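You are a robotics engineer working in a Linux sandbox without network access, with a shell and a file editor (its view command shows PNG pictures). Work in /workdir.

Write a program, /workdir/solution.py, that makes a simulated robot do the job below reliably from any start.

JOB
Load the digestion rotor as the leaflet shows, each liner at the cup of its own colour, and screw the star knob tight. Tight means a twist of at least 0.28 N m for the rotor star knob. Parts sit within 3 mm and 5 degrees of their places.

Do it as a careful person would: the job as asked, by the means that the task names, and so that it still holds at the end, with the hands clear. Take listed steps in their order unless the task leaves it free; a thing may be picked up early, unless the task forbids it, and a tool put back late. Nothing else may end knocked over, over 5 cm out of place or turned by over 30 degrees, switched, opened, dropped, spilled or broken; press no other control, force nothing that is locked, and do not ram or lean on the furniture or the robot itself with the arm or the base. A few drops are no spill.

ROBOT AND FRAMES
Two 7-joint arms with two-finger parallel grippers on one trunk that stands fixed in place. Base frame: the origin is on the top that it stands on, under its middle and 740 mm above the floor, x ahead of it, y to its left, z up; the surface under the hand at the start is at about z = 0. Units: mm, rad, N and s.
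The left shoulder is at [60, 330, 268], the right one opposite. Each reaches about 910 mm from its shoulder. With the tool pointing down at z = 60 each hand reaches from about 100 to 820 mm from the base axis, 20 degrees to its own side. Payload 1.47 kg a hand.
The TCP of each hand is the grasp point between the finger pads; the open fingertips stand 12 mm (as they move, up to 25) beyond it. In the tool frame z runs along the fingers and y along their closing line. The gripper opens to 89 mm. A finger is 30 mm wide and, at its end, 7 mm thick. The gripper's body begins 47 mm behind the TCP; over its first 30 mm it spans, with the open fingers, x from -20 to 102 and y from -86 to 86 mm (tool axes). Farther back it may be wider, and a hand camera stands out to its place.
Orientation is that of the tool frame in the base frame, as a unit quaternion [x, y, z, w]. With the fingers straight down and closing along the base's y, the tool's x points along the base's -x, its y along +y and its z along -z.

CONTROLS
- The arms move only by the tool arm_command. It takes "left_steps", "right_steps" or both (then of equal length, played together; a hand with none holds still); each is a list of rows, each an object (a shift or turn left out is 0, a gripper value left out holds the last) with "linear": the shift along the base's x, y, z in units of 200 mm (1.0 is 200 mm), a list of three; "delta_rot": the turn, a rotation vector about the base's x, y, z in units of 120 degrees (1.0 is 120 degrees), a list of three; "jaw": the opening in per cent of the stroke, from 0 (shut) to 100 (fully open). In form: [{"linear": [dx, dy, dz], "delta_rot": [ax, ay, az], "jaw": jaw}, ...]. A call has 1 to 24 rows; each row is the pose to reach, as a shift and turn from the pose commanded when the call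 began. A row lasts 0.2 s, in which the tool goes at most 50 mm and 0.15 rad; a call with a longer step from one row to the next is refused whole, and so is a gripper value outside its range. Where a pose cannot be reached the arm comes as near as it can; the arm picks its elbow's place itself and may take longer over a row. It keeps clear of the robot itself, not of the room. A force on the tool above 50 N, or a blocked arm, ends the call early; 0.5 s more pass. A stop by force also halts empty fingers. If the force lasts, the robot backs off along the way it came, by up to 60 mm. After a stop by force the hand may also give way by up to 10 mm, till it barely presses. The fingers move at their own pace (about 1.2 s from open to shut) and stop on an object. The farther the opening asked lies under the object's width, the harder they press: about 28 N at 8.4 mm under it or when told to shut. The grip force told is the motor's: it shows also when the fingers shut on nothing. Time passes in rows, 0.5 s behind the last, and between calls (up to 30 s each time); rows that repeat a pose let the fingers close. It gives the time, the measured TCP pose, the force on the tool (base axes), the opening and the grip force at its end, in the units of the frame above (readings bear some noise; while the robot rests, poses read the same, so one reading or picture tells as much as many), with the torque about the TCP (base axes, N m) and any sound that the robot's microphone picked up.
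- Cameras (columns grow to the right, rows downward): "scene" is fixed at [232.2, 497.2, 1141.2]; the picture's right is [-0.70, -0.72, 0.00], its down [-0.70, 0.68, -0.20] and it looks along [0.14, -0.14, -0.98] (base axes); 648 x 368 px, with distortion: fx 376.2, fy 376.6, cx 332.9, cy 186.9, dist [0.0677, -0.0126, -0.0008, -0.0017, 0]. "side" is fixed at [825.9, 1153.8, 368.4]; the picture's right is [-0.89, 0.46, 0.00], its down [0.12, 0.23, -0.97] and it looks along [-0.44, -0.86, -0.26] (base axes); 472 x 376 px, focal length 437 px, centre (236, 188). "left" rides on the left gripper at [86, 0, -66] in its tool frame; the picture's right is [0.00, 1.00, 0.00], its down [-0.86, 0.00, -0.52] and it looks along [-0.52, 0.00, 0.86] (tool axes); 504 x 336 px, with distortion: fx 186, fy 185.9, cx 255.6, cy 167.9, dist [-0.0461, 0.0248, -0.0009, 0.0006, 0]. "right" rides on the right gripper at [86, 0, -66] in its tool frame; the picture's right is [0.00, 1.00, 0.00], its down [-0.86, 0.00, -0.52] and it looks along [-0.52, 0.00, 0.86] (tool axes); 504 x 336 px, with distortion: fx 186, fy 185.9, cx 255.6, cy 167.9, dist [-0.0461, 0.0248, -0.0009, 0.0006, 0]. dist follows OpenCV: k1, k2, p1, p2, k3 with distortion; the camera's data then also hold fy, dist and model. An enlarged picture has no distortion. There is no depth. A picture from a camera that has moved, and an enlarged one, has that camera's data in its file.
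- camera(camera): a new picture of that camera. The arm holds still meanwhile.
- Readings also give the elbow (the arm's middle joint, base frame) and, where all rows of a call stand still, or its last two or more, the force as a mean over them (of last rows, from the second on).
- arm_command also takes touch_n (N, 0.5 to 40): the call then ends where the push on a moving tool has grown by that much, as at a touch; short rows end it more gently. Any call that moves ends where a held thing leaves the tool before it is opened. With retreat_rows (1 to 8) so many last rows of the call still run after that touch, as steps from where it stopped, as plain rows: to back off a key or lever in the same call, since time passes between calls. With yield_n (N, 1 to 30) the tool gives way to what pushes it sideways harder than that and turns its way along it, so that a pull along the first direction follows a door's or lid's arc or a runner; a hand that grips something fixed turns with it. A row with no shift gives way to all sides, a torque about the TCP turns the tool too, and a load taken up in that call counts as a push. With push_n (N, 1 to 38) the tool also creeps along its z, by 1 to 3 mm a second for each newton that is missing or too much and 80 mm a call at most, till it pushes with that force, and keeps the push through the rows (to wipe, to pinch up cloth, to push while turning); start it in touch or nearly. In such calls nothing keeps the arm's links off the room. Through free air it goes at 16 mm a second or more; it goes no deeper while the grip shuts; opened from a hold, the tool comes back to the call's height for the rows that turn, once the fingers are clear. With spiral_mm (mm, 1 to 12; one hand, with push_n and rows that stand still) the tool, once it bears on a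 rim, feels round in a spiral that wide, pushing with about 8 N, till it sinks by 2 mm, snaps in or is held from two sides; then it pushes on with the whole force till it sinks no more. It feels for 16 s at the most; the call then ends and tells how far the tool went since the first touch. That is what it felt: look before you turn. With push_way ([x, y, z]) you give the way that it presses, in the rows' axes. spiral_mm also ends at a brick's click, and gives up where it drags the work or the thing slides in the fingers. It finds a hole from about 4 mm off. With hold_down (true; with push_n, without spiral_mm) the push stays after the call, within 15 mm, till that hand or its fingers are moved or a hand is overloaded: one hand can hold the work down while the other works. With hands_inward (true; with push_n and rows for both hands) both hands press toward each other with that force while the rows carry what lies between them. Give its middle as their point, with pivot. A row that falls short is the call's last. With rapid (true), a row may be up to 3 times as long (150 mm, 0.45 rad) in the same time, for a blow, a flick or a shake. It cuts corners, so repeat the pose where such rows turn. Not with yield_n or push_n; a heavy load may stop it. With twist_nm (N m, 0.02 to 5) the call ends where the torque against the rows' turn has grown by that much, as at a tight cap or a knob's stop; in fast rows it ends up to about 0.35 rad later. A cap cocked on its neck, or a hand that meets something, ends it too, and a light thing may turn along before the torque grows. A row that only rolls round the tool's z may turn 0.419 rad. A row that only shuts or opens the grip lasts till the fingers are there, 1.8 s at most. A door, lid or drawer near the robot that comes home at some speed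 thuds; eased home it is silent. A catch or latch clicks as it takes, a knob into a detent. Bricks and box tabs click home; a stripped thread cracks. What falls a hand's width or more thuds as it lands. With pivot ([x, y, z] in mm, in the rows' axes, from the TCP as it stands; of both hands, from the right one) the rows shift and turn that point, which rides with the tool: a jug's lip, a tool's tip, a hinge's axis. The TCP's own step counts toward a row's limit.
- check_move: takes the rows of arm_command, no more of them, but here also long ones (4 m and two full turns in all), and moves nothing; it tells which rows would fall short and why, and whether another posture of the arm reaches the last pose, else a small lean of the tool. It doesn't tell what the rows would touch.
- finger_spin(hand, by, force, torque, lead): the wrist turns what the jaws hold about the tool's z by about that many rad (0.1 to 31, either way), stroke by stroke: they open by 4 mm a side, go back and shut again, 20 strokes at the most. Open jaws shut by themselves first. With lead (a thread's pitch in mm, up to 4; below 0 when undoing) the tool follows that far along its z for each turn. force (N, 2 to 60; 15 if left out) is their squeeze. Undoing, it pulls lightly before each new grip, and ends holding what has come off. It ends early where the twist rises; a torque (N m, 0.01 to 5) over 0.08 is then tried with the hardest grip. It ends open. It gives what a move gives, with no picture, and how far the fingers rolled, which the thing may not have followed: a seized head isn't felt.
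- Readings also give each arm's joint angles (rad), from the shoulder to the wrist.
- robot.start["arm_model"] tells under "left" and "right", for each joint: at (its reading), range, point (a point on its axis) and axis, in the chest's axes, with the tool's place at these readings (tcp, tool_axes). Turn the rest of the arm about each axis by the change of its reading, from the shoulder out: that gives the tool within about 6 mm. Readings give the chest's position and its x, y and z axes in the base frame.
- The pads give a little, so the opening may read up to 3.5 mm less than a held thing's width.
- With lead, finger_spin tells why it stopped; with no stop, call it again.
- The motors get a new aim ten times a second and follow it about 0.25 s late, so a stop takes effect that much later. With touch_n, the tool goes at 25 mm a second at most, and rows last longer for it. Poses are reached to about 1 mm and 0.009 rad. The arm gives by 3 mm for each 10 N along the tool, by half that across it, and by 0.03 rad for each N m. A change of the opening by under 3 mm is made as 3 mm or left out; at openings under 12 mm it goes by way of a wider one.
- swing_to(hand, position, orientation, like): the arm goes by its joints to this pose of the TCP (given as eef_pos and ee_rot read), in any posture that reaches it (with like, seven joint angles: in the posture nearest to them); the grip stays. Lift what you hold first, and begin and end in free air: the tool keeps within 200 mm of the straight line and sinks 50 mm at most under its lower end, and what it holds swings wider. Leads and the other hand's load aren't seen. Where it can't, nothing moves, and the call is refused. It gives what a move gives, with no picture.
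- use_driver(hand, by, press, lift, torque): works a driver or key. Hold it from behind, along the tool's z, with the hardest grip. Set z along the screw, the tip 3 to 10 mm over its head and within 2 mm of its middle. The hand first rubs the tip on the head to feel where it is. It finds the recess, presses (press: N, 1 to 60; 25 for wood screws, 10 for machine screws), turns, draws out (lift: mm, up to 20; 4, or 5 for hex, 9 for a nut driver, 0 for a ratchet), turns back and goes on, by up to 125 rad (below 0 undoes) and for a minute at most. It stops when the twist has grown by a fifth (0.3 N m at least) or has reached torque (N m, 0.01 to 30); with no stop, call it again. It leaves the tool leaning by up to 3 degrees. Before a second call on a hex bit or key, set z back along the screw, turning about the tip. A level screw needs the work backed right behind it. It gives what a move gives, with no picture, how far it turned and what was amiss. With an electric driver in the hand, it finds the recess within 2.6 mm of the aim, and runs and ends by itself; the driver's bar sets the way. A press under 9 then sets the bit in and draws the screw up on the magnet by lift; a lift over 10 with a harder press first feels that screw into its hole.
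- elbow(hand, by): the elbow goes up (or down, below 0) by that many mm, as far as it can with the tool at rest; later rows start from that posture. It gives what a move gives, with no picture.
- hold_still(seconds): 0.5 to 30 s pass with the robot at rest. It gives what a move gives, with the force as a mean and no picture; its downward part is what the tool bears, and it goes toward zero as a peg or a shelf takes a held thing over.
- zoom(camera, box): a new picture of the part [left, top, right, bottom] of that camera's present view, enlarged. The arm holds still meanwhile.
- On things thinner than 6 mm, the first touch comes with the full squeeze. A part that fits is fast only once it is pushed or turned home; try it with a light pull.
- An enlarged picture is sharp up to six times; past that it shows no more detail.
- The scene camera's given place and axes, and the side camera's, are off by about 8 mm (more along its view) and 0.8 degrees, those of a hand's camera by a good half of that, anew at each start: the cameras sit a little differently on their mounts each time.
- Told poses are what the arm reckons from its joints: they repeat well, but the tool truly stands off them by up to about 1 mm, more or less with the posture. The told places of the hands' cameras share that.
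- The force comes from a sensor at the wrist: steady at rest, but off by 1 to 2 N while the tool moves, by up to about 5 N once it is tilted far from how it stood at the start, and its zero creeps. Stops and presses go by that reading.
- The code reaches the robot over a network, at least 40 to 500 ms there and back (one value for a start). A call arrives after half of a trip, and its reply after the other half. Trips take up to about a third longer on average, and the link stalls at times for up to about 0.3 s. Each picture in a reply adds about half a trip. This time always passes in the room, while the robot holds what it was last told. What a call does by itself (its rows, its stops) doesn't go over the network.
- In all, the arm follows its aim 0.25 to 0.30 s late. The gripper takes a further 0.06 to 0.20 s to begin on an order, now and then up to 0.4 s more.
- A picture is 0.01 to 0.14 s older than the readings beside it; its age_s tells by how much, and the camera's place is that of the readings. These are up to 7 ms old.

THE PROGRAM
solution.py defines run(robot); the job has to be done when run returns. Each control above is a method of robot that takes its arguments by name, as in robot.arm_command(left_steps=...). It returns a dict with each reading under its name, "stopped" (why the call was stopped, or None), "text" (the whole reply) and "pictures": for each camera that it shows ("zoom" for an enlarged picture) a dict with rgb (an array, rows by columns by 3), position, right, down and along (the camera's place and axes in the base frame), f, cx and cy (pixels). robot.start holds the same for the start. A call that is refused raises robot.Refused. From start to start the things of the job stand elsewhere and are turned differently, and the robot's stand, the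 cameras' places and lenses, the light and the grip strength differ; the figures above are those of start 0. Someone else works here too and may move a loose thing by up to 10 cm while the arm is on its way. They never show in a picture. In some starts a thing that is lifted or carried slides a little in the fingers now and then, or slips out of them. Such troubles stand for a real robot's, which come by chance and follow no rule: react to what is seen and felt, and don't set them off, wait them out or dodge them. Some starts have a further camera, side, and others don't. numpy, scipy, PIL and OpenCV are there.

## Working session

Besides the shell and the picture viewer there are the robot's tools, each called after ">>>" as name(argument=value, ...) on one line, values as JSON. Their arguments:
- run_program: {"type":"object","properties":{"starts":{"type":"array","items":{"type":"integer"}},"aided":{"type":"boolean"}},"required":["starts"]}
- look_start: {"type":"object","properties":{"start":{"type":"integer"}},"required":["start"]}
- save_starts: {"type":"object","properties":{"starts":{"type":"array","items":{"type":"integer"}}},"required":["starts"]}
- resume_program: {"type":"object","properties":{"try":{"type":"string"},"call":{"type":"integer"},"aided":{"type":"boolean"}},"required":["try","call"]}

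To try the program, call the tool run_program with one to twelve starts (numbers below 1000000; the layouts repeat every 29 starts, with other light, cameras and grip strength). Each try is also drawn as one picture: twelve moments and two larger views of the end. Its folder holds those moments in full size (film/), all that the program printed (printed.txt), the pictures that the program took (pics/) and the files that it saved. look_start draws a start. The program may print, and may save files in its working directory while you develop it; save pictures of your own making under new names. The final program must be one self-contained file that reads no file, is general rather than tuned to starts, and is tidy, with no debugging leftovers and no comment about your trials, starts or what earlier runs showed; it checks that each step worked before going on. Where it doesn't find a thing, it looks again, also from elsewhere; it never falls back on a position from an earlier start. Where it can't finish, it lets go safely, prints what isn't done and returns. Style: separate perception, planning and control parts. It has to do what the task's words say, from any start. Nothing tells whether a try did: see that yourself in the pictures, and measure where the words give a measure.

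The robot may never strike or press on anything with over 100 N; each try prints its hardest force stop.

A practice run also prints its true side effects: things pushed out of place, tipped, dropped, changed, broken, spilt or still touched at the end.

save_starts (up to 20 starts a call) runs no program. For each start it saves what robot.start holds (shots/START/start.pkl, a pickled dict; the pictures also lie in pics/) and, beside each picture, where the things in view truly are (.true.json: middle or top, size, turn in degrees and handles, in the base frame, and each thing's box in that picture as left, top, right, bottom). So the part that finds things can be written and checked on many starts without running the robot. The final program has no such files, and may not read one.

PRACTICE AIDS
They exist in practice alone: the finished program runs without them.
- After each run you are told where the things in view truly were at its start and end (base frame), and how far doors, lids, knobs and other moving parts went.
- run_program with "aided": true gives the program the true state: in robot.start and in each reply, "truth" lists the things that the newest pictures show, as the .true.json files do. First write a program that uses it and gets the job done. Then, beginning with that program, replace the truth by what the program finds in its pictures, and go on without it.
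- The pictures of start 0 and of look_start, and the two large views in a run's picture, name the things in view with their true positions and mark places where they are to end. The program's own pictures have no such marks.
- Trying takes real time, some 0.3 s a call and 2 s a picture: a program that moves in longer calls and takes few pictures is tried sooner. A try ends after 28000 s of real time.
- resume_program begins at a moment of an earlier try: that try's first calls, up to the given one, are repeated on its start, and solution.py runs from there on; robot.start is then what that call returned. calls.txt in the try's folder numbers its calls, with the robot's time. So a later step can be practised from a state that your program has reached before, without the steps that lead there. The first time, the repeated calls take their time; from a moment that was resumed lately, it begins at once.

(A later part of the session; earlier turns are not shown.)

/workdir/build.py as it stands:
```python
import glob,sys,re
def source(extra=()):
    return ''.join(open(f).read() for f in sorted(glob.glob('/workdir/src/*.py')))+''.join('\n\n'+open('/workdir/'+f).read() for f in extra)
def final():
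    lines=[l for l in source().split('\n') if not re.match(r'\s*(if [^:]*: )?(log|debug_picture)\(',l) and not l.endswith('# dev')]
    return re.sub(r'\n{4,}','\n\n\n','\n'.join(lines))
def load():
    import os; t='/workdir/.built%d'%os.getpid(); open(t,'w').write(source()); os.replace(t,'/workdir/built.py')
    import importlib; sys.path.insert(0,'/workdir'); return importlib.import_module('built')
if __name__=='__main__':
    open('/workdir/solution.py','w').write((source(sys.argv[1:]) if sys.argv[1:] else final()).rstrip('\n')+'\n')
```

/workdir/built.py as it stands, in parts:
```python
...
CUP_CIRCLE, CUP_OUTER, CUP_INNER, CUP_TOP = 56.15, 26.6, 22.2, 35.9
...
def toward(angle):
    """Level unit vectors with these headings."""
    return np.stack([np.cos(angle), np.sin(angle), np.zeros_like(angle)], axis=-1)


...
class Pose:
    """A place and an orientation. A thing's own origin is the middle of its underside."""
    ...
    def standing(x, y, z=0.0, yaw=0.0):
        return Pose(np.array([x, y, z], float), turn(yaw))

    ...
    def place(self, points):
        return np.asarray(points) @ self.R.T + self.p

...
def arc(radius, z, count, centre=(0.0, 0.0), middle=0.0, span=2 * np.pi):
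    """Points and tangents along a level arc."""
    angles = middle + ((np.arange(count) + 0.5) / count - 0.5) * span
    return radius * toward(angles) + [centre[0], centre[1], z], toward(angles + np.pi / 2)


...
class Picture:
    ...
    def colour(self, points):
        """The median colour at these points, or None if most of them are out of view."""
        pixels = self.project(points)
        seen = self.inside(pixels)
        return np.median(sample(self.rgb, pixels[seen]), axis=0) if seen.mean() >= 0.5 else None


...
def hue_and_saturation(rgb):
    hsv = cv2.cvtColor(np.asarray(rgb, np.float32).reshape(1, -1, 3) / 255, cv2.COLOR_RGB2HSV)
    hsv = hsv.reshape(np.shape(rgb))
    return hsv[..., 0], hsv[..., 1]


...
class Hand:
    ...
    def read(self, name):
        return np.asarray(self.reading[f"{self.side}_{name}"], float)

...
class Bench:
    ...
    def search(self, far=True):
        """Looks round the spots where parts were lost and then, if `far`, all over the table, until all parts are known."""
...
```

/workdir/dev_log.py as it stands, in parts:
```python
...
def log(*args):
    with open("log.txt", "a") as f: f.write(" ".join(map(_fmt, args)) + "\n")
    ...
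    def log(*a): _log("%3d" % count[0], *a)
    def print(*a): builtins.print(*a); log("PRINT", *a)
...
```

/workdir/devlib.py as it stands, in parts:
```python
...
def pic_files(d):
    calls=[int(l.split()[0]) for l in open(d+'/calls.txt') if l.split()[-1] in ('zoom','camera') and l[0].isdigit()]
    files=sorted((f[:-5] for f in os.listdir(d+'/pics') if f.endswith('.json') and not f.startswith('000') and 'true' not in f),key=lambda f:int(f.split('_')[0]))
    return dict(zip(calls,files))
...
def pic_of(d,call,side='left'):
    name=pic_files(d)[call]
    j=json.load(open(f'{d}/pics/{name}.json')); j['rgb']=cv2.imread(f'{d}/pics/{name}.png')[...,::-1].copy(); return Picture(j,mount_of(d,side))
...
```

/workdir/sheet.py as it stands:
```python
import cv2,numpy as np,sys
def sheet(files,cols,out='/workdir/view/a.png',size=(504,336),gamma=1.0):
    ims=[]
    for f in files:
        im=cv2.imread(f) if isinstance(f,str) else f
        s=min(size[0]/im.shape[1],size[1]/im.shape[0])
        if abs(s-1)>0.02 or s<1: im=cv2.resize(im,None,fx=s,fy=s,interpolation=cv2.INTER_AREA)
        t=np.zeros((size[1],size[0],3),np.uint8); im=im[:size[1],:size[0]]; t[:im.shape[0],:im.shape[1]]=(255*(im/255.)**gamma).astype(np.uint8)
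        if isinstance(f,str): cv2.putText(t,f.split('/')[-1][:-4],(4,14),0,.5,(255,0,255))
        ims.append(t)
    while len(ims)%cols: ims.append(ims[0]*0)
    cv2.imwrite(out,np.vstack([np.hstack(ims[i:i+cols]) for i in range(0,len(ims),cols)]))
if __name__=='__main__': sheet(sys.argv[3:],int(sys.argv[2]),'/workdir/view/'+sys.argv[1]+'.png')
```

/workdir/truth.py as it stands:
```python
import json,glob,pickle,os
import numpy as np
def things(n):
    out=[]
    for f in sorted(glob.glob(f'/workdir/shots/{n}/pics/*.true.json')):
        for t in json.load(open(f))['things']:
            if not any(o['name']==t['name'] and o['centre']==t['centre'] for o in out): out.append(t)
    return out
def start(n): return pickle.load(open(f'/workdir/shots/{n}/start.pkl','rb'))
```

```bash
cd /workdir && cat src/c_outline.py
```

```text
# ---- Outlines, and their fit to a picture ---------------------------------------------

def flanks(radius, bottom, top, count, eye):
    """Points and tangents along the two silhouette lines of an upright cylinder."""
    aside = np.arccos(min(radius / max(np.hypot(eye[0], eye[1]), 1e-6), 1.0))
    feet = radius * toward(heading(eye) + np.array([aside, -aside]))
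    points = (feet[:, None] + np.linspace(bottom, top, count)[:, None] * UP).reshape(-1, 3)
    return points, np.tile(UP, (len(points), 1))


def lobes(radius, depth, z, count):
    """Points and tangents round a five-lobed outline."""
    angles = np.arange(count) * 2 * np.pi / count
    radii = (radius + depth * np.cos(5 * angles))[:, None]
    tangents = radii * toward(angles + np.pi / 2) - 5 * depth * np.sin(5 * angles)[:, None] * toward(angles)
    return radii * toward(angles) + z * UP, tangents / np.linalg.norm(tangents, axis=1, keepdims=True)


RIMS = {SLEEVE: ((20.0, 84, 50), (17.5, 84, 50), (20.0, 0, 36), (17.5, 0, 36)),   # radius, height, points
        LINER: ((16.0, 104, 46), (13.6, 104, 46), (16.0, 100.4, 24), (16.0, 85.4, 30), (15.6, 0, 36)),
        LID: ((17.6, 13, 50), (18.0, 8.5, 40), (9.0, 13, 32), (7.5, 28, 26), (11.3, 0, 36), (12.6, 8, 20))}
FLANKS = {SLEEVE: ((20.0, 4, 80),), LINER: ((16.0, 6, 99),), LID: ((9.0, 14, 25), (12.6, 2.5, 7), (18.0, 9, 12))}   # radius, bottom, top


def edges_of(kind, eye):
    """The edges of a thing in its own frame, hidden ones included, for a camera at `eye`."""
    quarters = np.arange(4) * np.pi / 2

    def endwise(z):
        return abs(unit(eye - z * UP)[2])

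    if kind in RIMS:
        spacing = (1.5 if kind is LID else 3.0) * (1 + 1.3 * endwise(kind.height / 2) ** 2)
        return ([arc(radius, z, int(count * min(0.15 + 1.6 * endwise(z), 0.35 + 0.65 * endwise(z)))) for radius, z, count in RIMS[kind]]
                + [flanks(radius, bottom, top, int((top - bottom) / spacing) + 2, eye) for radius, bottom, top in FLANKS[kind]])
    if kind is CROSS:
        rings = [(angle, CUP_CIRCLE * toward(angle)) for angle in quarters]
        return ([arc(24.0, 30, 48), arc(5.4, 30, 24)] + [arc(9.7, 10, 16, centre) for _, centre in rings]
                + [arc(19.0, 10, 20, centre, angle, 4.6) for angle, centre in rings])
    if kind is KNOB:
        top = [lobes(20.2, 1.7, 21.3, 80), lobes(4.9, 0.4, 21.3, 25)]
        return top if unit(eye)[2] > 0.5 else top + [lobes(20.2, 1.7, 7, 80), arc(10.0, 0, 30), flanks(20.2, 8, 20, 8, eye)]
    cups = [(centre, heading(eye - centre)) for centre in CUP_CIRCLE * toward(quarters)]
    return ([arc(PLATE_RADIUS, PLATE_TOP, 60), arc(PLATE_RADIUS, 0, 20, middle=heading(eye), span=2.0),
             arc(SPINDLE_TIP, SPINDLE_TOP, 24)]
            + [arc(CUP_OUTER, PLATE_TOP, 16, centre, facing, 2.6) for centre, facing in cups]
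            + [arc(CUP_OUTER, CUP_TOP, 24, centre, facing + np.pi, 3.5) for centre, facing in cups]
            + [arc(CUP_INNER, CUP_TOP, 24, centre, facing, 3.5) for centre, facing in cups])


def hidden(points, eye, things, shrink=0.8):
    """Which points lie behind one of the things, seen from `eye`."""
    blocked = np.zeros(len(points), bool)
    for thing in things:
        back = thing.pose.inverse()
        start = back.place(points)
        ray = back.place(eye) - start
        rise = np.where(np.abs(ray[:, 2]) < 1e-6, 1e-6, ray[:, 2])
        for x, y, radius, bottom, top in thing.kind.solids:
            ends = (np.array([[bottom + shrink], [top - shrink]]) - start[:, 2]) / rise
            first, last = np.maximum(ends.min(0), 0), np.minimum(ends.max(0), 1)
            offset = start[:, :2] - [x, y]
            nearest = np.clip(-(offset * ray[:, :2]).sum(1) / ((ray[:, :2] ** 2).sum(1) + 1e-9), first, last)
            blocked |= (first < last) & (np.linalg.norm(offset + nearest[:, None] * ray[:, :2], axis=1) < radius - shrink)
    return blocked


def outline(picture, thing, others):
    """The edge points and tangents of a thing that the camera can see, in the thing's frame."""
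    eye = picture.pose.p
    points, tangents = map(np.vstack, zip(*edges_of(thing.kind, thing.pose.inverse().place(eye))))
    visible = ~hidden(thing.pose.place(points), eye, [thing, *others])
    return points[visible], tangents[visible]


def edge_normals(picture, pose, points, tangents):
    pixels = picture.project(pose.place(points))
    along = picture.project(pose.place(points + 0.2 * tangents)) - pixels
    along /= np.linalg.norm(along, axis=1, keepdims=True) + 1e-9
    return pixels, np.column_stack([-along[:, 1], along[:, 0]])


def outline_scores(picture, thing, others, shifts, step):
    """How well the picture's edges follow the thing's outline, up to 1, for each shift of the thing."""
    points, tangents = outline(picture, thing, others)
    if len(points) < 20:
        return np.zeros(len(shifts))
    _, normals = edge_normals(picture, thing.pose, points, tangents)
    doubled = np.column_stack([normals[:, 0] ** 2 - normals[:, 1] ** 2, 2 * normals[:, 0] * normals[:, 1]])
    field_ = picture.edge_directions(0.5 * step * picture.scale(thing.pose.place(points.mean(0))))
    found = sample(field_, picture.project(thing.pose.place(points)[None] + shifts[:, None]))
    return (found * doubled).sum(2).mean(1)


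def slide_to_fit(picture, thing, others, reach, step, turns=(np.eye(3),), axes=np.eye(3)[:2]):
    """The best place of a thing among shifts along two axes and turns about its middle."""
    steps = np.arange(-round(reach / step), round(reach / step) + 1) * step
    shifts = np.array(list(itertools.product(steps, steps))) @ axes
    best = replace(thing, score=-1.0)
    for turned in map(thing.turned, turns):
        scores = outline_scores(picture, turned, others, shifts, step)
        if scores.max() > best.score:
            best = replace(turned.shifted(shifts[scores.argmax()]), score=float(scores.max()))
    return best


def settle(picture, thing, others, reach, any_yaw=False):
    """The place of a thing with known height and tilt to about half a mm, from a guess within `reach`."""
    yaws = np.arange(0, thing.kind.period, 0.08) if any_yaw else np.linspace(-0.1, 0.1, 5)
    for step in (3.0, 1.5, 0.5)[int(reach < 10):]:
        turns = [turn(yaw) for yaw in (yaws if thing.kind.period or thing.toppled else [0])]
        thing = slide_to_fit(picture, thing, others, reach, step, turns)
        reach, yaws = step, np.linspace(-0.06, 0.06, 7)
    return thing


def settle_at_any_depth(picture, thing, others, reach, depth):
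    """Like settle, for a camera whose distance from the thing is in doubt by `depth`."""
    ray = unit(thing.pose.p - picture.pose.p)
    return max((settle(picture, thing.shifted(shift * ray), others, reach)
                for shift in np.arange(-depth, depth + 1, 3.0)), key=lambda thing: thing.score)


def nearest_edges(picture, thing, others, width):
    """Outline points, each with the strongest edge within `width` mm of it, its normal, and pixels per mm."""
    points, tangents = outline(picture, thing, others)
    pixels, normals = edge_normals(picture, thing.pose, points, tangents)
    scale = picture.scale(thing.middle)
    half = max(round(width * scale), 2) + 1
    across = np.arange(-half, half + 0.1, 0.5)
    profiles = sample(picture.smooth(0.8), pixels[:, None] + across[None, :, None] * normals[:, None])
    slopes = np.linalg.norm(profiles[:, 2:] - profiles[:, :-2], axis=2)
    peak, rows = slopes[:, 1:-1].argmax(1) + 1, np.arange(len(points))
    before, at, after = slopes[rows, peak - 1], slopes[rows, peak], slopes[rows, peak + 1]
    offsets = across[peak + 1] + 0.25 * (before - after) / np.minimum(before - 2 * at + after, -1e-9)
    good = picture.inside(pixels, half + 1) & (at >= before) & (at >= after) & (at > 0.025)
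    return points[good], (pixels + offsets[:, None] * normals)[good], normals[good], scale


def robust_solve(residuals, x, slack, softness, rounds):
    """Gauss-Newton steps on residuals in mm with outliers played down; x is drawn to 0 by its slack."""
    for _ in range(rounds):
        r = residuals(x)
        if len(r) < 12:
            break
        jacobian = np.column_stack([(residuals(x + delta) - r) / 1e-4 for delta in 1e-4 * np.eye(len(x))])
        weights = 3.0 / (1 + (r / softness) ** 2)
        weighted = jacobian.T * weights
        x = x - np.linalg.solve(weighted @ jacobian + np.diag(slack ** -2), weighted @ r + x / slack ** 2)
    return x


ON_TABLE = np.array([1e-4, 1e-4, 0.3, 20.0, 20.0, 1e-3])   # how far a pose may turn and shift, in its own axes
STANDING = np.array([1e-4, 1e-4, 0.3, 20.0, 20.0, 0.5])
LEANING = np.array([0.02, 0.02, 0.3, 20.0, 20.0, 1.0])
UPRIGHT = np.array([1e-4, 1e-4, 0.3, 20.0, 20.0, 20.0])
SLIDING = np.array([0.01, 0.01, 0.1, 0.2, 20.0, 20.0])
HELD = np.array([0.03, 0.03, 0.3, 20.0, 20.0, 20.0])
FREE = np.array([0.3, 0.3, 0.3, 20.0, 20.0, 20.0])
MOUNT_SLACK = np.array([0.01, 0.01, 0.01, 5.0, 5.0, 10.0])
POSTURE_SLACK = 0.3


def nudged(pose, x):
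    return pose @ Pose(x[3:6], spin(x[:3]))


def fit_pose(picture, thing, others, slack, frame=None):
    """The pose of a thing to a fraction of a pixel, from a guess within a mm. The slack is in `frame`, or else in its own."""
    x, frame = np.zeros(6), frame or thing.pose
    within = frame.inverse() @ thing.pose
    slack = slack if thing.kind.period else slack * [1, 1, 1e-3, 1, 1, 1]
    for width in (1.2, 0.8, 0.5, 0.4):
        points, edges, normals, scale = nearest_edges(picture, replace(thing, pose=nudged(frame, x) @ within), others, width)

        def residuals(x):
            return ((picture.project((nudged(frame, x) @ within).place(points)) - edges) * normals).sum(1) / scale

        x = robust_solve(residuals, x, slack, max(width / 3, 0.4 / scale), 2)
    thing = replace(thing, pose=nudged(frame, x) @ within)
    return replace(thing, score=float(outline_scores(picture, thing, others, np.zeros((1, 3)), 0.5)[0]))


def fit_mount(sightings, first, riders):
    """Corrects a camera's mount from pictures of one standing thing, each with the thing as it appears in it.

    `riders` are the things on it, in its frame. Returns the thing where it truly stands, and the median misfit of its edges in mm.
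    """
    pictures = [picture for picture, _ in sightings]
    mount = pictures[0].mount
    matches = [nearest_edges(picture, thing, carried(thing.pose, riders), 0.8) for picture, thing in sightings]
    slack = np.concatenate([ON_TABLE, MOUNT_SLACK, np.full(3 * len(pictures), POSTURE_SLACK)])
    x = np.zeros(len(slack))

    def poses(x):
        mount[:] = x[6:12]
        return [nudged(first.pose, x).shifted(shift) for shift in x[12:].reshape(-1, 3)]

    def residuals(x):
        return np.concatenate([((picture.project(pose.place(points)) - edges) * normals).sum(1) / scale
                               for picture, pose, (points, edges, normals, scale) in zip(pictures, poses(x), matches)])

    for softness in (20.0, 2.0, 0.5):
        x = robust_solve(residuals, x, slack, softness, 2)
    for width in (0.8, 0.5):
        matches = [nearest_edges(picture, replace(first, pose=pose), carried(pose, riders), width)
                   for picture, pose in zip(pictures, poses(x))]
        x = robust_solve(residuals, x, slack, width / 3, 2)
    misfit = float(np.median(np.abs(residuals(x))))
    return replace(first, pose=nudged(first.pose, x)), misfit


def find_loaded_rotor(picture, rotor, riders, colours):
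    """The rotor with these things on it, which may have been shifted and turned since it was last seen."""
    found = settle(picture, rotor, carried(rotor.pose, riders), 15.0)
    if found.score > 0.45:
        return found
    found = max(found, settle(picture, rotor, carried(rotor.pose, riders), 120.0, any_yaw=True), key=lambda thing: thing.score)
    votes = np.zeros(4)
    for cup, centre in enumerate(CUP_CIRCLE * toward(np.arange(4) * np.pi / 2)):
        points = found.pose.place(arc((CUP_OUTER + CUP_INNER) / 2, CUP_TOP, 36, centre)[0])
        points = points[~hidden(points, picture.pose.p, carried(found.pose, riders))]
        hue, saturation = hue_and_saturation(sample(picture.rgb, picture.project(np.vstack([points, found.top]))))
        for colour in hue_gaps(hue[saturation > 0.4]).argmin(1):
            votes[(cup - colours.index(list(HUES)[colour])) % 4] += 1
    return replace(found, pose=found.pose @ Pose.standing(0, 0, yaw=votes.argmax() * np.pi / 2))


def find_held(picture, part, tool, others):
    """A held part. It may have slid down between the pads since it was last seen or, more seldom, have turned there."""
    closing = tool.R[:, 1]
    sideways = unit(np.cross(closing, UP))
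    pads = Pose(tool.p, np.column_stack([sideways, closing, np.cross(sideways, closing)]))
    expected = max(len(outline(picture, part, others)[0]), 1)

    def slid(part, reach, step):
        drops, sides = np.arange(-reach, reach + 0.1, step), np.arange(-1.5, 1.6, step)
        shifts = np.array(list(itertools.product([0.0], sides, drops))) @ pads.R.T
        return part.shifted(shifts[outline_scores(picture, part, others, shifts, step).argmax()])

    def merit(found):
        """The score, marked down for a pose that shows fewer edges and so is easier to fit."""
        return 0.35 + (found.score - 0.35) * min(len(outline(picture, found, others)[0]) / expected, 1.0)

    best = fit_pose(picture, slid(part, 2.5, 0.5), others, SLIDING, pads)
    if best.score < 0.8:
        lower = [slid(slid(part.shifted(-drop * pads.R[:, 2]), 6.0, 1.5), 2.0, 0.5) for drop in (8, 20, 32)]
        best = max([best] + [fit_pose(picture, guess, others, SLIDING, pads) for guess in lower], key=merit)
    if best.score < 0.8:
        plane, twists = pads.R.T[[0, 2]], (-0.1, -0.05, 0.0, 0.05, 0.1) if part.kind is CROSS else (0.0,)
        other = max((slide_to_fit(picture, part.shifted(-10 * UP), others, 18.0, 1.5, [spin(tilt * closing) @ turn(twist)], plane)
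                     for tilt in np.linspace(-0.32, 0.32, 13) for twist in twists), key=merit)
        other = max((slide_to_fit(picture, other, others, 2.5, 0.5, [spin(tilt * closing)], plane)
                     for tilt in np.linspace(-0.06, 0.06, 7)), key=merit)
        other = fit_pose(picture, other, others, HELD)
        if merit(other) > merit(best) + 0.07:
            best = other
    return best


def shown_share(picture, thing, others):
    """The share of a thing's outline that is in the picture and behind none of the others."""
    points = outline(picture, thing, others)[0]
    return picture.inside(picture.project(thing.pose.place(points))).sum() / max(len(outline(picture, thing, [])[0]), 1)


# ---- Finding the loose parts ----------------------------------------------------------

DARK_MIDDLES = {  # each part shows a dark disc in a lighter ring: height, disc radius, ring radii, least contrast
    SLEEVE: (84, 15, 17.5, 21, 0.15), LINER: (104, 11, 13.5, 16.5, 0.1), LID: (19, 7, 12.5, 17, 0.2),
    KNOB: (18, 16, 26, 32, 0.25), CROSS: (8, 36, 78, 92, 0.1)}


def band_colour(picture, liner, others):
    """The colour of a liner's band, or None where the picture doesn't show it."""
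    eye = picture.pose.p
    near = heading(liner.pose.inverse().place(eye))
    points = liner.pose.place(np.vstack([arc(16.0, z, 7, middle=near, span=1.2)[0] for z in (90, 93, 96)]))
    points = points[~hidden(points, eye, [liner, *others])]
    rgb = picture.colour(points) if len(points) > 10 else None
    if rgb is None:
        return None
    hue, saturation = hue_and_saturation(rgb)
    gaps = hue_gaps(hue)
    return list(HUES)[gaps.argmin()] if saturation > 0.38 and gaps.min() < 25 else None


SURFACES = {  # rings (radius, height) on a part, by their colour
    SLEEVE: {"brown": ((20, 8), (20, 30), (20, 54), (20, 76), (18.7, 0), (18.7, 84))},
    LINER: {"white": ((16, 8), (16, 30), (16, 54), (16, 78), (8, 0)), "band": ((16, 90), (16, 96))},
    LID: {"white": ((15, 8), (15, 13), (18, 10.5), (12.5, 3), (7, 0)), "black": ((9, 19), (9, 24), (4, 28))},
    KNOB: {"black": ((14, 7), (14, 21), (6, 0), (21.5, 14))},
    CROSS: {"blue": ((15, 30), (15, 0), (24, 20))}}


def surface_match(picture, thing):
    """The share of a part's surface that has the right colour, for the colour that does worst."""
    table = np.median(picture.rgb[::8, ::8].mean(2))
    shares = []
    for name, rings in SURFACES[thing.kind].items():
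        points = thing.pose.place(np.vstack([arc(radius, z, 16)[0] for radius, z in rings]))
        facing = distance_to(thing, points + 2.4 * unit(points - picture.pose.p)) < -1.1
        pixels = picture.project(points[facing & ~hidden(points, picture.pose.p, [thing])])
        if picture.inside(pixels).sum() > 3:
            rgb = sample(picture.rgb, pixels[picture.inside(pixels)])
            (hue, saturation), light = hue_and_saturation(rgb), rgb.mean(1) / table
            right = {"brown": (12 < hue) & (hue < 44) & (saturation > 0.35), "white": (saturation < 0.25) & (light > 0.85),
                     "band": (hue_gaps(hue) < [14, 9, 25, 20]).any(1) & (saturation > 0.38), "black": light < 0.65,
                     "blue": (170 < hue) & (hue < 250) & (saturation > 0.15) & (light < 0.9)}
            shares.append(right[name].mean())
    return min(shares, default=0.0)


def coloured_like(picture, thing):
    """Whether a thing's surfaces have the colours of its kind."""
    def shade(radius, z):
        rgb = picture.colour(thing.pose.place(arc(radius, z, 24)[0]))
        return (np.nan,) * 3 if rgb is None else (*hue_and_saturation(rgb), rgb.mean() + 5)

    if thing.toppled:
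        return surface_match(picture, thing) > 0.5
    if thing.kind is SLEEVE:
        return any(12 < hue < 48 and saturation > 0.3 for hue, saturation, _ in (shade(18.7, 84), shade(15.0, 84)))
    if thing.kind is LINER:
        _, saturation, light = shade(14.8, 104)
        return saturation < 0.33 and light > 1.1 * shade(10.5, 104)[2] and light > 0.85 * shade(24, 104)[2]
    if thing.kind is LID:
        _, saturation, light = shade(15.0, 13)
        return saturation < 0.33 and light > 1.5 * shade(4.0, 28)[2] and light > 0.8 * shade(26, 0)[2]
    if thing.kind is KNOB:
        _, saturation, light = shade(12.0, 21)
        return saturation < 0.35 and 1.35 * light < shade(33, 10)[2]
    hue, saturation, light = shade(15.0, 30)
    return 170 < hue < 250 and saturation > 0.1 and 1.15 * light < shade(85, 0)[2]


def find_parts(picture, kinds, centre, reach, others, could_stand):
    """Parts of these kinds that stand on the table round `centre`, best first."""
    step, found = 2.5, []
    light = picture.smooth(0.6 * picture.scale(np.array([centre[0], centre[1], 50.0]))).mean(2)
    for kind in kinds:
        height, disc, inner, outer, least = DARK_MIDDLES[kind]
        grid = table_grid(centre, reach + outer, step, height)
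        pixels = picture.project(grid)
        contrast = cv2.filter2D(sample(light, np.clip(pixels, 0, picture.size - 1)), -1,
                                ring_kernel(step, (0, disc, -1.0), (inner, outer, 1.0)))
        peaks = (contrast == cv2.dilate(contrast, np.ones((9, 9)))) & (contrast > least) & picture.inside(pixels, 4)
        spots, strengths = grid[peaks], contrast[peaks]
        plausible = could_stand(spots * [1, 1, 0]) & ~hidden(spots, picture.pose.p, others)
        plausible &= level_distance(spots, centre) <= reach
        for spot in spots[plausible][np.argsort(-strengths[plausible])][:25]:
            part = Thing(kind, Pose.standing(spot[0], spot[1]))
            part = settle(picture, part, others, {CROSS: 21.0, KNOB: 7.5}.get(kind, 4.5), any_yaw=True)
            if part.score > 0.2 and coloured_like(picture, part):
                found.append(part)
    found.sort(key=lambda part: -part.score)
    eye, distinct = picture.pose.p, []
    for part in found:
        if not hidden(part.pose.place([part.kind.height * 0.9 * UP]), eye, distinct, -3.0)[0]:
            distinct.append(replace(part, colour=band_colour(picture, part, others) if part.kind is LINER else None))
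    return distinct


# ---- Finding parts that have fallen ---------------------------------------------------

RESTS = {  # how a part may lie on the table: tilt in degrees, height of its middle
    SLEEVE: ((90, 20), (90, 50)), LINER: ((90, 16), (90, 48)), LID: ((0, 26), (53, 17), (124, 14), (180, 14)),
    KNOB: ((0, 22), (90, 20), (180, 11)), CROSS: ((0, 22), (15, 30))}
PERCHES = tuple(itertools.product(range(0, 181, 30), (40, 90, 140, 185)))   # and on the rotor
TILE = 80.0


def tilted_turns(kind, tilt, step):
    """Orientations with this tilt, between which no point of a part moves by more than a few steps."""
    angle = 2.5 * step / np.hypot(kind.height / 2, kind.radius)
    azimuths = np.linspace(0, 2 * np.pi, int(2 * np.pi * np.sin(tilt) / angle) + 1, endpoint=False)
    twists = np.arange(0, kind.period, angle) if kind is CROSS else [0.0]
    return [turn(azimuth) @ spin([0.0, tilt, 0.0]) @ turn(twist) for azimuth in azimuths for twist in twists]


def find_fallen(picture, kind, centre, reach, rests, could_lie):
    """Rough poses of a part that lies round `centre` in one of these ways, best first."""
    step = 4.0 if kind.long or kind is CROSS else 2.7
    shifts = table_grid((0, 0), TILE / 2 - step / 2, step, 0.0).reshape(-1, 3)
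    tiles = table_grid(centre, TILE * (reach // TILE), TILE, 0.0).reshape(-1, 3)
    found = []
    for tile, (tilt, height) in itertools.product(tiles[level_distance(tiles, centre) <= reach], rests):
        middle = tile + height * UP
        free = shifts[picture.inside(picture.project(middle + shifts), 6) & could_lie(middle + shifts)]
        if len(free) == 0 or kind is SLEEVE and tilt > 90 or kind is CROSS and tilt > 60:
            continue
        for R in tilted_turns(kind, np.radians(tilt), step):
            part = Thing(kind, Pose(middle - R @ (kind.height / 2 * UP), R))
            scores = outline_scores(picture, part, [], free, step)
            found.append(replace(part.shifted(free[scores.argmax()]), score=float(scores.max())))
    found.sort(key=lambda part: -part.score)
    found = [replace(part, score=part.score * surface_match(picture, part)) for part in found[:600]]
    hints = []
    for part in sorted(found, key=lambda part: -part.score):
        alike = [hint for hint in hints if np.linalg.norm(hint.middle - part.middle) < 25]
        if part.score > 0.17 and len(alike) < 2 and all(hint.pose.R[:, 2] @ part.pose.R[:, 2] < 0.85 for hint in alike):
            hints.append(part)
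    return hints


def credit(part, others):
    """A part's score, less what it loses by reaching into the table or into other things."""
    skin = thing_skin(part)
    depth = max([4.0 - part.lowest] + [-distance_to(other, skin).min() for other in others])
    return part.score - 0.03 * max(depth - 7.0, 0.0)


def rested(part, eye):
    """The part where it would look much the same from `eye`, but rest on the table."""
    off_square = wrap(part.pose.tilt, np.pi / 2)
    if abs(off_square) < 0.3:
        part = part.turned(spin(-off_square * toward(heading(part.pose.R[:, 2]) + np.pi / 2))).facing(UP)
    ray = part.middle - eye
    return part.shifted(-part.lowest * ray / ray[2])


def settle_fallen(picture, part, others, reach):
    """The pose of a part that may lie any way, on the table or on other things, from a rough guess."""
    eye, across = picture.pose.p, picture.pose.R.T[:2]
    for step in (4.0, 3.0, 2.0, 1.5, 1.0, 0.7):
        angle = step / np.hypot(part.kind.height / 2, part.kind.radius) * 1.5
        twists = (-angle, 0, angle) if part.kind.period else (0,)
        turns = [spin(part.pose.R @ vector) for vector in itertools.product((-angle, 0, angle), (-angle, 0, angle), twists)]
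        part = max((slide_to_fit(picture, part.shifted(depth * unit(part.middle - eye)), others, reach, step, turns, across)
                    for depth in (-5 * step, 0, 5 * step)), key=lambda found: credit(found, others))
        reach = step
    free = fit_pose(picture, part, others, FREE)
    lying = settle(picture, rested(free, eye), others, 4.5)
    part = lying if credit(lying, others) > credit(free, others) - 0.07 else free
    return replace(part.facing(UP), score=credit(part, others))


def find_again(picture, part, others, reach):
    """A part that doesn't stand on the table: as it was last seen if that still fits well, or else nearby."""
    same = fit_pose(picture, settle(picture, part, others, 3.0), others, HELD)
    same = replace(same, score=credit(same, others))
    return same if same.score > 0.65 else max(same, settle_fallen(picture, part, others, reach), key=lambda found: found.score)
```

```bash
cd /workdir && python3 sheet.py a 3 runs/040_start135/d017_*.jpg runs/040_start135/d018_*.jpg runs/040_start135/d019_*.jpg runs/040_start135/d057_*.jpg runs/040_start135/d020_*.jpg runs/040_start135/d058_*.jpg; cat dev_drop.py; cat devlib.py | head -60
```

```text
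# development only: lets parts go in mid-air, to practise the recovery
_D = {"left": None, "rng": None, "count": 0}
_P, _MOST = dict(sleeve=0.12, liner=0.15, lid=0.35, cross=0.45, knob=0.55), 5
_pick, _play = Loader.pick, Hand.play
def pick(self, plan):
    if _D["rng"] is None: _D["rng"] = np.random.default_rng(int(abs(self.bench.robot.start["left_eef_pos"][0] * 100 + self.bench.rotor.pose.p[0].round())))
    _D["left"] = _D["rng"].uniform(40, 620) if _D["rng"].random() < _P[plan.part.kind.name] and _D["count"] < _MOST else None
    _pick(self, plan)
def play(self, tools, **options):
    if self.held is None or _D["left"] is None or options: return _play(self, tools, **options)
    gone = np.cumsum(np.linalg.norm(np.diff([self.tool.p] + [t.p for t in tools], axis=0), axis=1))
    if gone[-1] < _D["left"]:
        _D["left"] -= gone[-1]
        return _play(self, tools)
    k = int(np.searchsorted(gone, _D["left"])); _D["left"] = None; _D["count"] += 1
    if k > 6: _play(self, tools[:k - 4]); tools, k = tools[k - 4:], 4
    rows = self.rows(tools[:k + 3])
    for row in rows[max(k - 1, 0):]: row["jaw"] = min(100.0, 100 * (self.width + 14) / FULL_GAP)
    self.call("arm_command", **{self.side + "_steps": rows})
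    print("INDUCED DROP of", self.held.kind.name, self.load.pose.p.round())
    self.set_gap(self.width - 10)
    return "the held thing left the tool"
Loader.pick, Hand.play = pick, play
import build; build.load()
from built import *
import json,pickle,glob,os
from truth import things,start
from sheet import sheet
np.set_printoptions(precision=2,suppress=True,linewidth=170)
def kind_of(name):
    for k in (LID,SLEEVE,CROSS,KNOB,LINER):
        if name.endswith(k.name): return k
    return ROTOR if name=='digestion rotor' else None
def true_things(n):
    out=[]
    for t in things(n):
        k=kind_of(t['name'])
        if k: out.append(Thing(k,Pose.standing(*t['centre'][:2],yaw=np.radians(t['yaw']+(45 if k in (ROTOR,CROSS) else 0))),t['name'].split()[0] if k is LINER else None))
    return out
def true_leaflet(n):
    l=[x for x in things(n) if x['name']=='leaflet']
    if not l: return Pose.standing(505,255,yaw=-np.pi/2)
    a=np.radians(l[0]['yaw']); return Pose(np.array(l[0]['centre'][:2]+[0])-96.5*turn(a)[:,1],turn(a))
def draw(pic,ts,others=(),im=None):
    im=np.ascontiguousarray(pic.rgb[...,::-1]).copy() if im is None else im
    for t in ts:
        P,_=outline(pic,t,others)
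        for u in pic.project(t.pose.place(P)): cv2.circle(im,(int(u[0]*8),int(u[1]*8)),5,(255,0,255),-1,cv2.LINE_AA,3)
        u=pic.project(t.pose.p); cv2.putText(im,f'{t.kind.name} {t.score:.2f} {t.colour or ""}',(int(np.clip(u[0],0,400)),int(np.clip(u[1],24,330))),0,.4,(0,255,255))
    return im
def pic_files(d):
    calls=[int(l.split()[0]) for l in open(d+'/calls.txt') if l.split()[-1] in ('zoom','camera') and l[0].isdigit()]
    files=sorted((f[:-5] for f in os.listdir(d+'/pics') if f.endswith('.json') and not f.startswith('000') and 'true' not in f),key=lambda f:int(f.split('_')[0]))
    return dict(zip(calls,files))
def mount_of(d,side):
    import re
    r=np.zeros(6)
    for l in open(d+'/log.txt'):
        m=re.search(r'calibration %s \[(.*?)\] \[(.*?)\]'%side,l)
        if m: r=np.concatenate([np.array(m.group(1).split(),float)*1e-3,np.array(m.group(2).split(),float)])
    return r
def pic_of(d,call,side='left'):
    name=pic_files(d)[call]
    j=json.load(open(f'{d}/pics/{name}.json')); j['rgb']=cv2.imread(f'{d}/pics/{name}.png')[...,::-1].copy(); return Picture(j,mount_of(d,side))
CAM_IN_TOOL=None
def tool_of(pic,n=0,side='left'):
    s=start(n); t=Pose(np.array(s[side+'_eef_pos']),Rotation.from_quat(s[side+'_ee_rot']).as_matrix())
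    return t.inverse()@Picture(s['pictures'][side]).told
```

View /workdir/view/a.png

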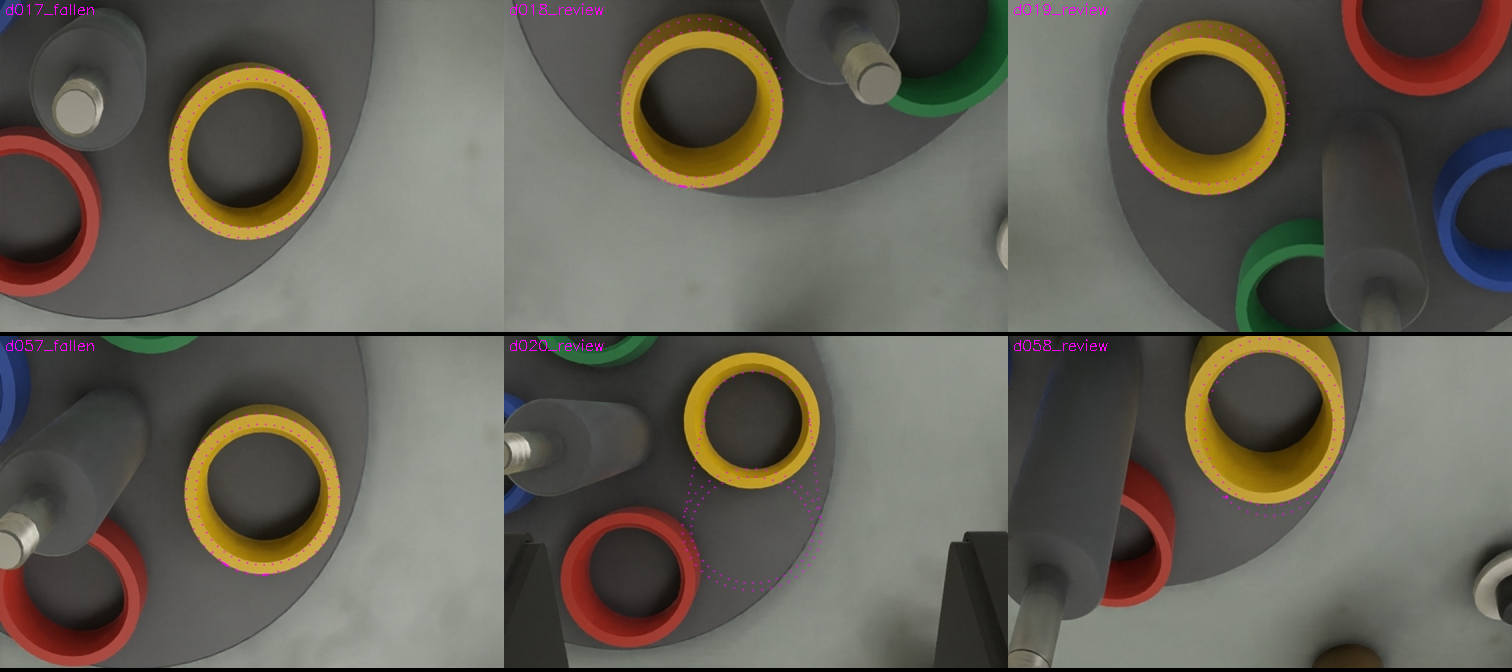

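```bash
cd /workdir && cat > t_hue.py <<'E'
from devlib import *
import re
rows=[]
for d in sorted(glob.glob('runs/03[2-6]_start*')+glob.glob('runs/040_start*')):
    if not os.path.exists(d+'/log.txt'): continue
    L=open(d+'/log.txt').read().split('\n')
    try: files=pic_files(d)
    except Exception: continue
    side=[re.search(r'calibration (\w+)',l).group(1) for l in L if 'calibration' in l]
    if not side: continue
    side=side[0]
    sl=[];ye=[]
    for l in L:
        m=re.match(r'\s*(\d+) found sleeve \[(.*?)\] 0.00 0\.[89]',l)
        if m and int(m.group(1))<50:
            p=np.array(m.group(2).split(),float); pic=pic_of(d,int(m.group(1)),side)
            rgb=pic.colour(Pose.standing(*p[:2]).place(arc(18.7,84,24)[0]))
            if rgb is not None: sl.append(hue_and_saturation(rgb))
        m=re.match(r'\s*(\d+) sight rotor 0\.[89]\d \[(.*?)\] (\S+)',l)
        if m and int(m.group(1))<20:
            p=np.array(m.group(2).split(),float); pic=pic_of(d,int(m.group(1)),side); pic.mount[:]=0
            P=Pose.standing(*p,yaw=float(m.group(3)))
            c=[pic.colour(P.place(arc(24.4,CUP_TOP,24,ce)[0])) for ce in CUP_CIRCLE*toward(np.arange(4)*np.pi/2)]
            c=[hue_and_saturation(x) for x in c if x is not None]
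            ye+= [x for x in c if 25<x[0]<70]
    if sl and ye:
        sl=np.array(sl,float); ye=np.array(ye,float)
        print(d[5:], 'sleeve', sl[:,0].min().round(),sl[:,0].max().round(), sl[:,1].mean().round(2),'yellow',ye[:,0].min().round(),ye[:,0].max().round(),ye[:,1].mean().round(2))
E
python3 t_hue.py
```

```text
032_start116 sleeve 36.0 37.0 0.56 yellow 45.0 47.0 0.77
032_start117 sleeve 33.0 35.0 0.6 yellow 42.0 45.0 0.71
032_start118 sleeve 34.0 36.0 0.59 yellow 44.0 46.0 0.7
032_start119 sleeve 35.0 35.0 0.53 yellow 45.0 47.0 0.66
032_start120 sleeve 34.0 34.0 0.63 yellow 42.0 43.0 0.71
032_start121 sleeve 33.0 34.0 0.6 yellow 44.0 45.0 0.77
033_start122 sleeve 32.0 33.0 0.63 yellow 43.0 45.0 0.82
033_start123 sleeve 35.0 36.0 0.53 yellow 45.0 46.0 0.66
033_start124 sleeve 34.0 35.0 0.55 yellow 43.0 46.0 0.71
033_start125 sleeve 36.0 38.0 0.53 yellow 46.0 48.0 0.65
033_start126 sleeve 33.0 34.0 0.6 yellow 43.0 45.0 0.72
033_start127 sleeve 37.0 37.0 0.53 yellow 46.0 47.0 0.65
033_start128 sleeve 37.0 38.0 0.53 yellow 49.0 49.0 0.71
033_start129 sleeve 30.0 30.0 0.67 yellow 39.0 40.0 0.83
033_start130 sleeve 35.0 35.0 0.57 yellow 45.0 46.0 0.71
033_start131 sleeve 33.0 35.0 0.55 yellow 45.0 46.0 0.67
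033_start132 sleeve 36.0 37.0 0.54 yellow 45.0 47.0 0.68
033_start133 sleeve 39.0 39.0 0.5 yellow 49.0 50.0 0.71
036_start1021 sleeve 35.0 36.0 0.56 yellow 45.0 47.0 0.77
036_start1039 sleeve 36.0 37.0 0.55 yellow 45.0 47.0 0.66
036_start125 sleeve 37.0 38.0 0.53 yellow 46.0 47.0 0.66
036_start134 sleeve 33.0 34.0 0.56 yellow 43.0 45.0 0.78
036_start135 sleeve 34.0 36.0 0.57 yellow 44.0 46.0 0.71
036_start136 sleeve 35.0 36.0 0.55 yellow 44.0 47.0 0.71
040_start135 sleeve 34.0 35.0 0.57 yellow 44.0 46.0 0.71
040_start139 sleeve 36.0 37.0 0.55 yellow 45.0 47.0 0.68
040_start140 sleeve 38.0 39.0 0.56 yellow 47.0 48.0 0.68
040_start151 sleeve 36.0 37.0 0.58 yellow 46.0 47.0 0.79
040_start158 sleeve 34.0 35.0 0.59 yellow 43.0 45.0 0.76
040_start165 sleeve 37.0 38.0 0.52 yellow 47.0 49.0 0.69
```

```bash
cd /workdir && cat t_seq.py; cat ed.py
```

```text
from devlib import *
import built,time,sys
built.log=lambda *a:None
class Fake:
    def __init__(s,n): s.start=start(n)
def set_tool(h,tool):
    h.reading=dict(h.reading); h.reading[h.side+'_eef_pos']=tool.p; h.reading[h.side+'_ee_rot']=Rotation.from_matrix(tool.R).as_quat(); h.reading[h.side+'_elbow']=h.arm.posture(tool.p,tool.R)[0][1]
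def bench_of(n,noise=1.0):
    rng=np.random.default_rng(n)
    s=start(n)
    for k,v in s['pictures'].items(): pass
    b=Bench(Fake(n)); T=true_things(n)
    for t in T: t.pose=t.pose.shifted(np.append(rng.normal(0,noise,2),0))
    b.rotor=[t for t in T if t.kind is ROTOR][0]; b.loose=[t for t in T if t.kind is not ROTOR]; b.leaflet=true_leaflet(n); b.doubt=6; b.colours=list(HUES); b.table=[t.pose.p for t in b.loose]
    b.hands.sort(key=lambda hand: level_distance(hand.arm.shoulder, b.rotor.pose.p))
    return b
def take(b,h):
    b.hand,b.idle=sorted(b.hands,key=lambda o:o is not h)
    for k,g in enumerate(b.berths(b.idle)[:12]):
        if plan_way(b.idle.arm,b.room(h.shape()),b.idle.tool,g,b.idle.skin()) is not None: set_tool(b.idle,g); break
    else: print('NO PARK')
    if k: print('berth',k)
def way(b,goal):
    h=b.hand; w=plan_way(h.arm,b.room(),h.tool,goal,h.skin()); set_tool(h,goal); return '' if w is not None else '!NOWAY'
if __name__=='__main__':
  for n in (map(int,sys.argv[1:]) if len(sys.argv)>1 else range(29)):
    if n==24: continue
    t0=time.time(); b=bench_of(n); take(b,b.hands[0]); L=Loader(b); out=[]
    set_tool(b.hand,viewing_pose(b.hand.arm,b.room(),b.rotor.pose.p,350,0,b.hand.skin()))
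    for seat in L.seats():
        for i in range(3):
            plan=L.best_plan(seat,list(filter(seat.takes,b.loose)))
            if plan is None: out.append(f'{seat.kind.name}:NONE'); break
            if plan.hand is not b.hand: take(b,plan.hand)
            h=b.hand; h.reading[h.side+'_finger_gap']=GRIPS[seat.kind].width+14
            w=way(b,plan.tool.raised(OVER_PARTS))
            lean=round(np.degrees(np.arccos(-plan.tool.R[2,2])))
            b.loose.remove(plan.part); h.held=replace(plan.part,pose=plan.tool.inverse()@plan.part.pose); h.reading[h.side+'_finger_gap']=GRIPS[seat.kind].width
            if plan.direct:
                o=L.put_options(h,seat,h.held,plan.width)
                w+=way(b,o[0][1].raised(seat.hover-(o[0][1]@h.held.pose).p[2]))
            else:
                h.width=plan.width; tool=L.set_down_pose(); w+=way(b,tool.raised(OVER_PARTS)); b.loose.append(carried(tool,[h.held])[0])
            if h is not b.hands[0] or plan.worth<7 or w or lean>10: out.append(f'{seat.kind.name}:{"" if h is b.hands[0] else "OTHER "}{plan.worth:.0f} l{lean} z{plan.tool.p[2]:.0f}{"" if plan.direct else " relay"}{w}')
            h.held=None
            if plan.direct: b.loaded[seat]=replace(plan.part,pose=seat.pose); break
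    room=b.room(); knob=b.assembly()[Seat(KNOB)] if Seat(KNOB) in b.loaded else None
    if knob:
        room.things=[t for t in room.things if t.kind is not KNOB]; g=pick_poses(b.hand.arm,room,knob,0.,13.,70.)
        out.append(str(g and free_turns(b.hand.arm,room,g[0][1])))
    print(n,[(h.side[0],polar(h.arm,b.berths(h)[0])[:3].round(1).tolist()) for h in b.hands],out,'%.0fs'%(time.time()-t0),flush=True)
def sub(f,a,b,n=1):
    p='/workdir/src/'+f; s=open(p).read(); assert s.count(a)>=1,(f,a); assert n==0 or s.count(a)==1,('many',f,a); open(p,'w').write(s.replace(a,b))
def between(f,a,b,new):
    "replace from the start of a up to (not including) b"
    p='/workdir/src/'+f; s=open(p).read(); assert s.count(a)==1,(f,a,s.count(a)); i=s.index(a); j=len(s) if b is None else s.index(b,i+1); open(p,'w').write(s[:i]+new+s[j:])
```

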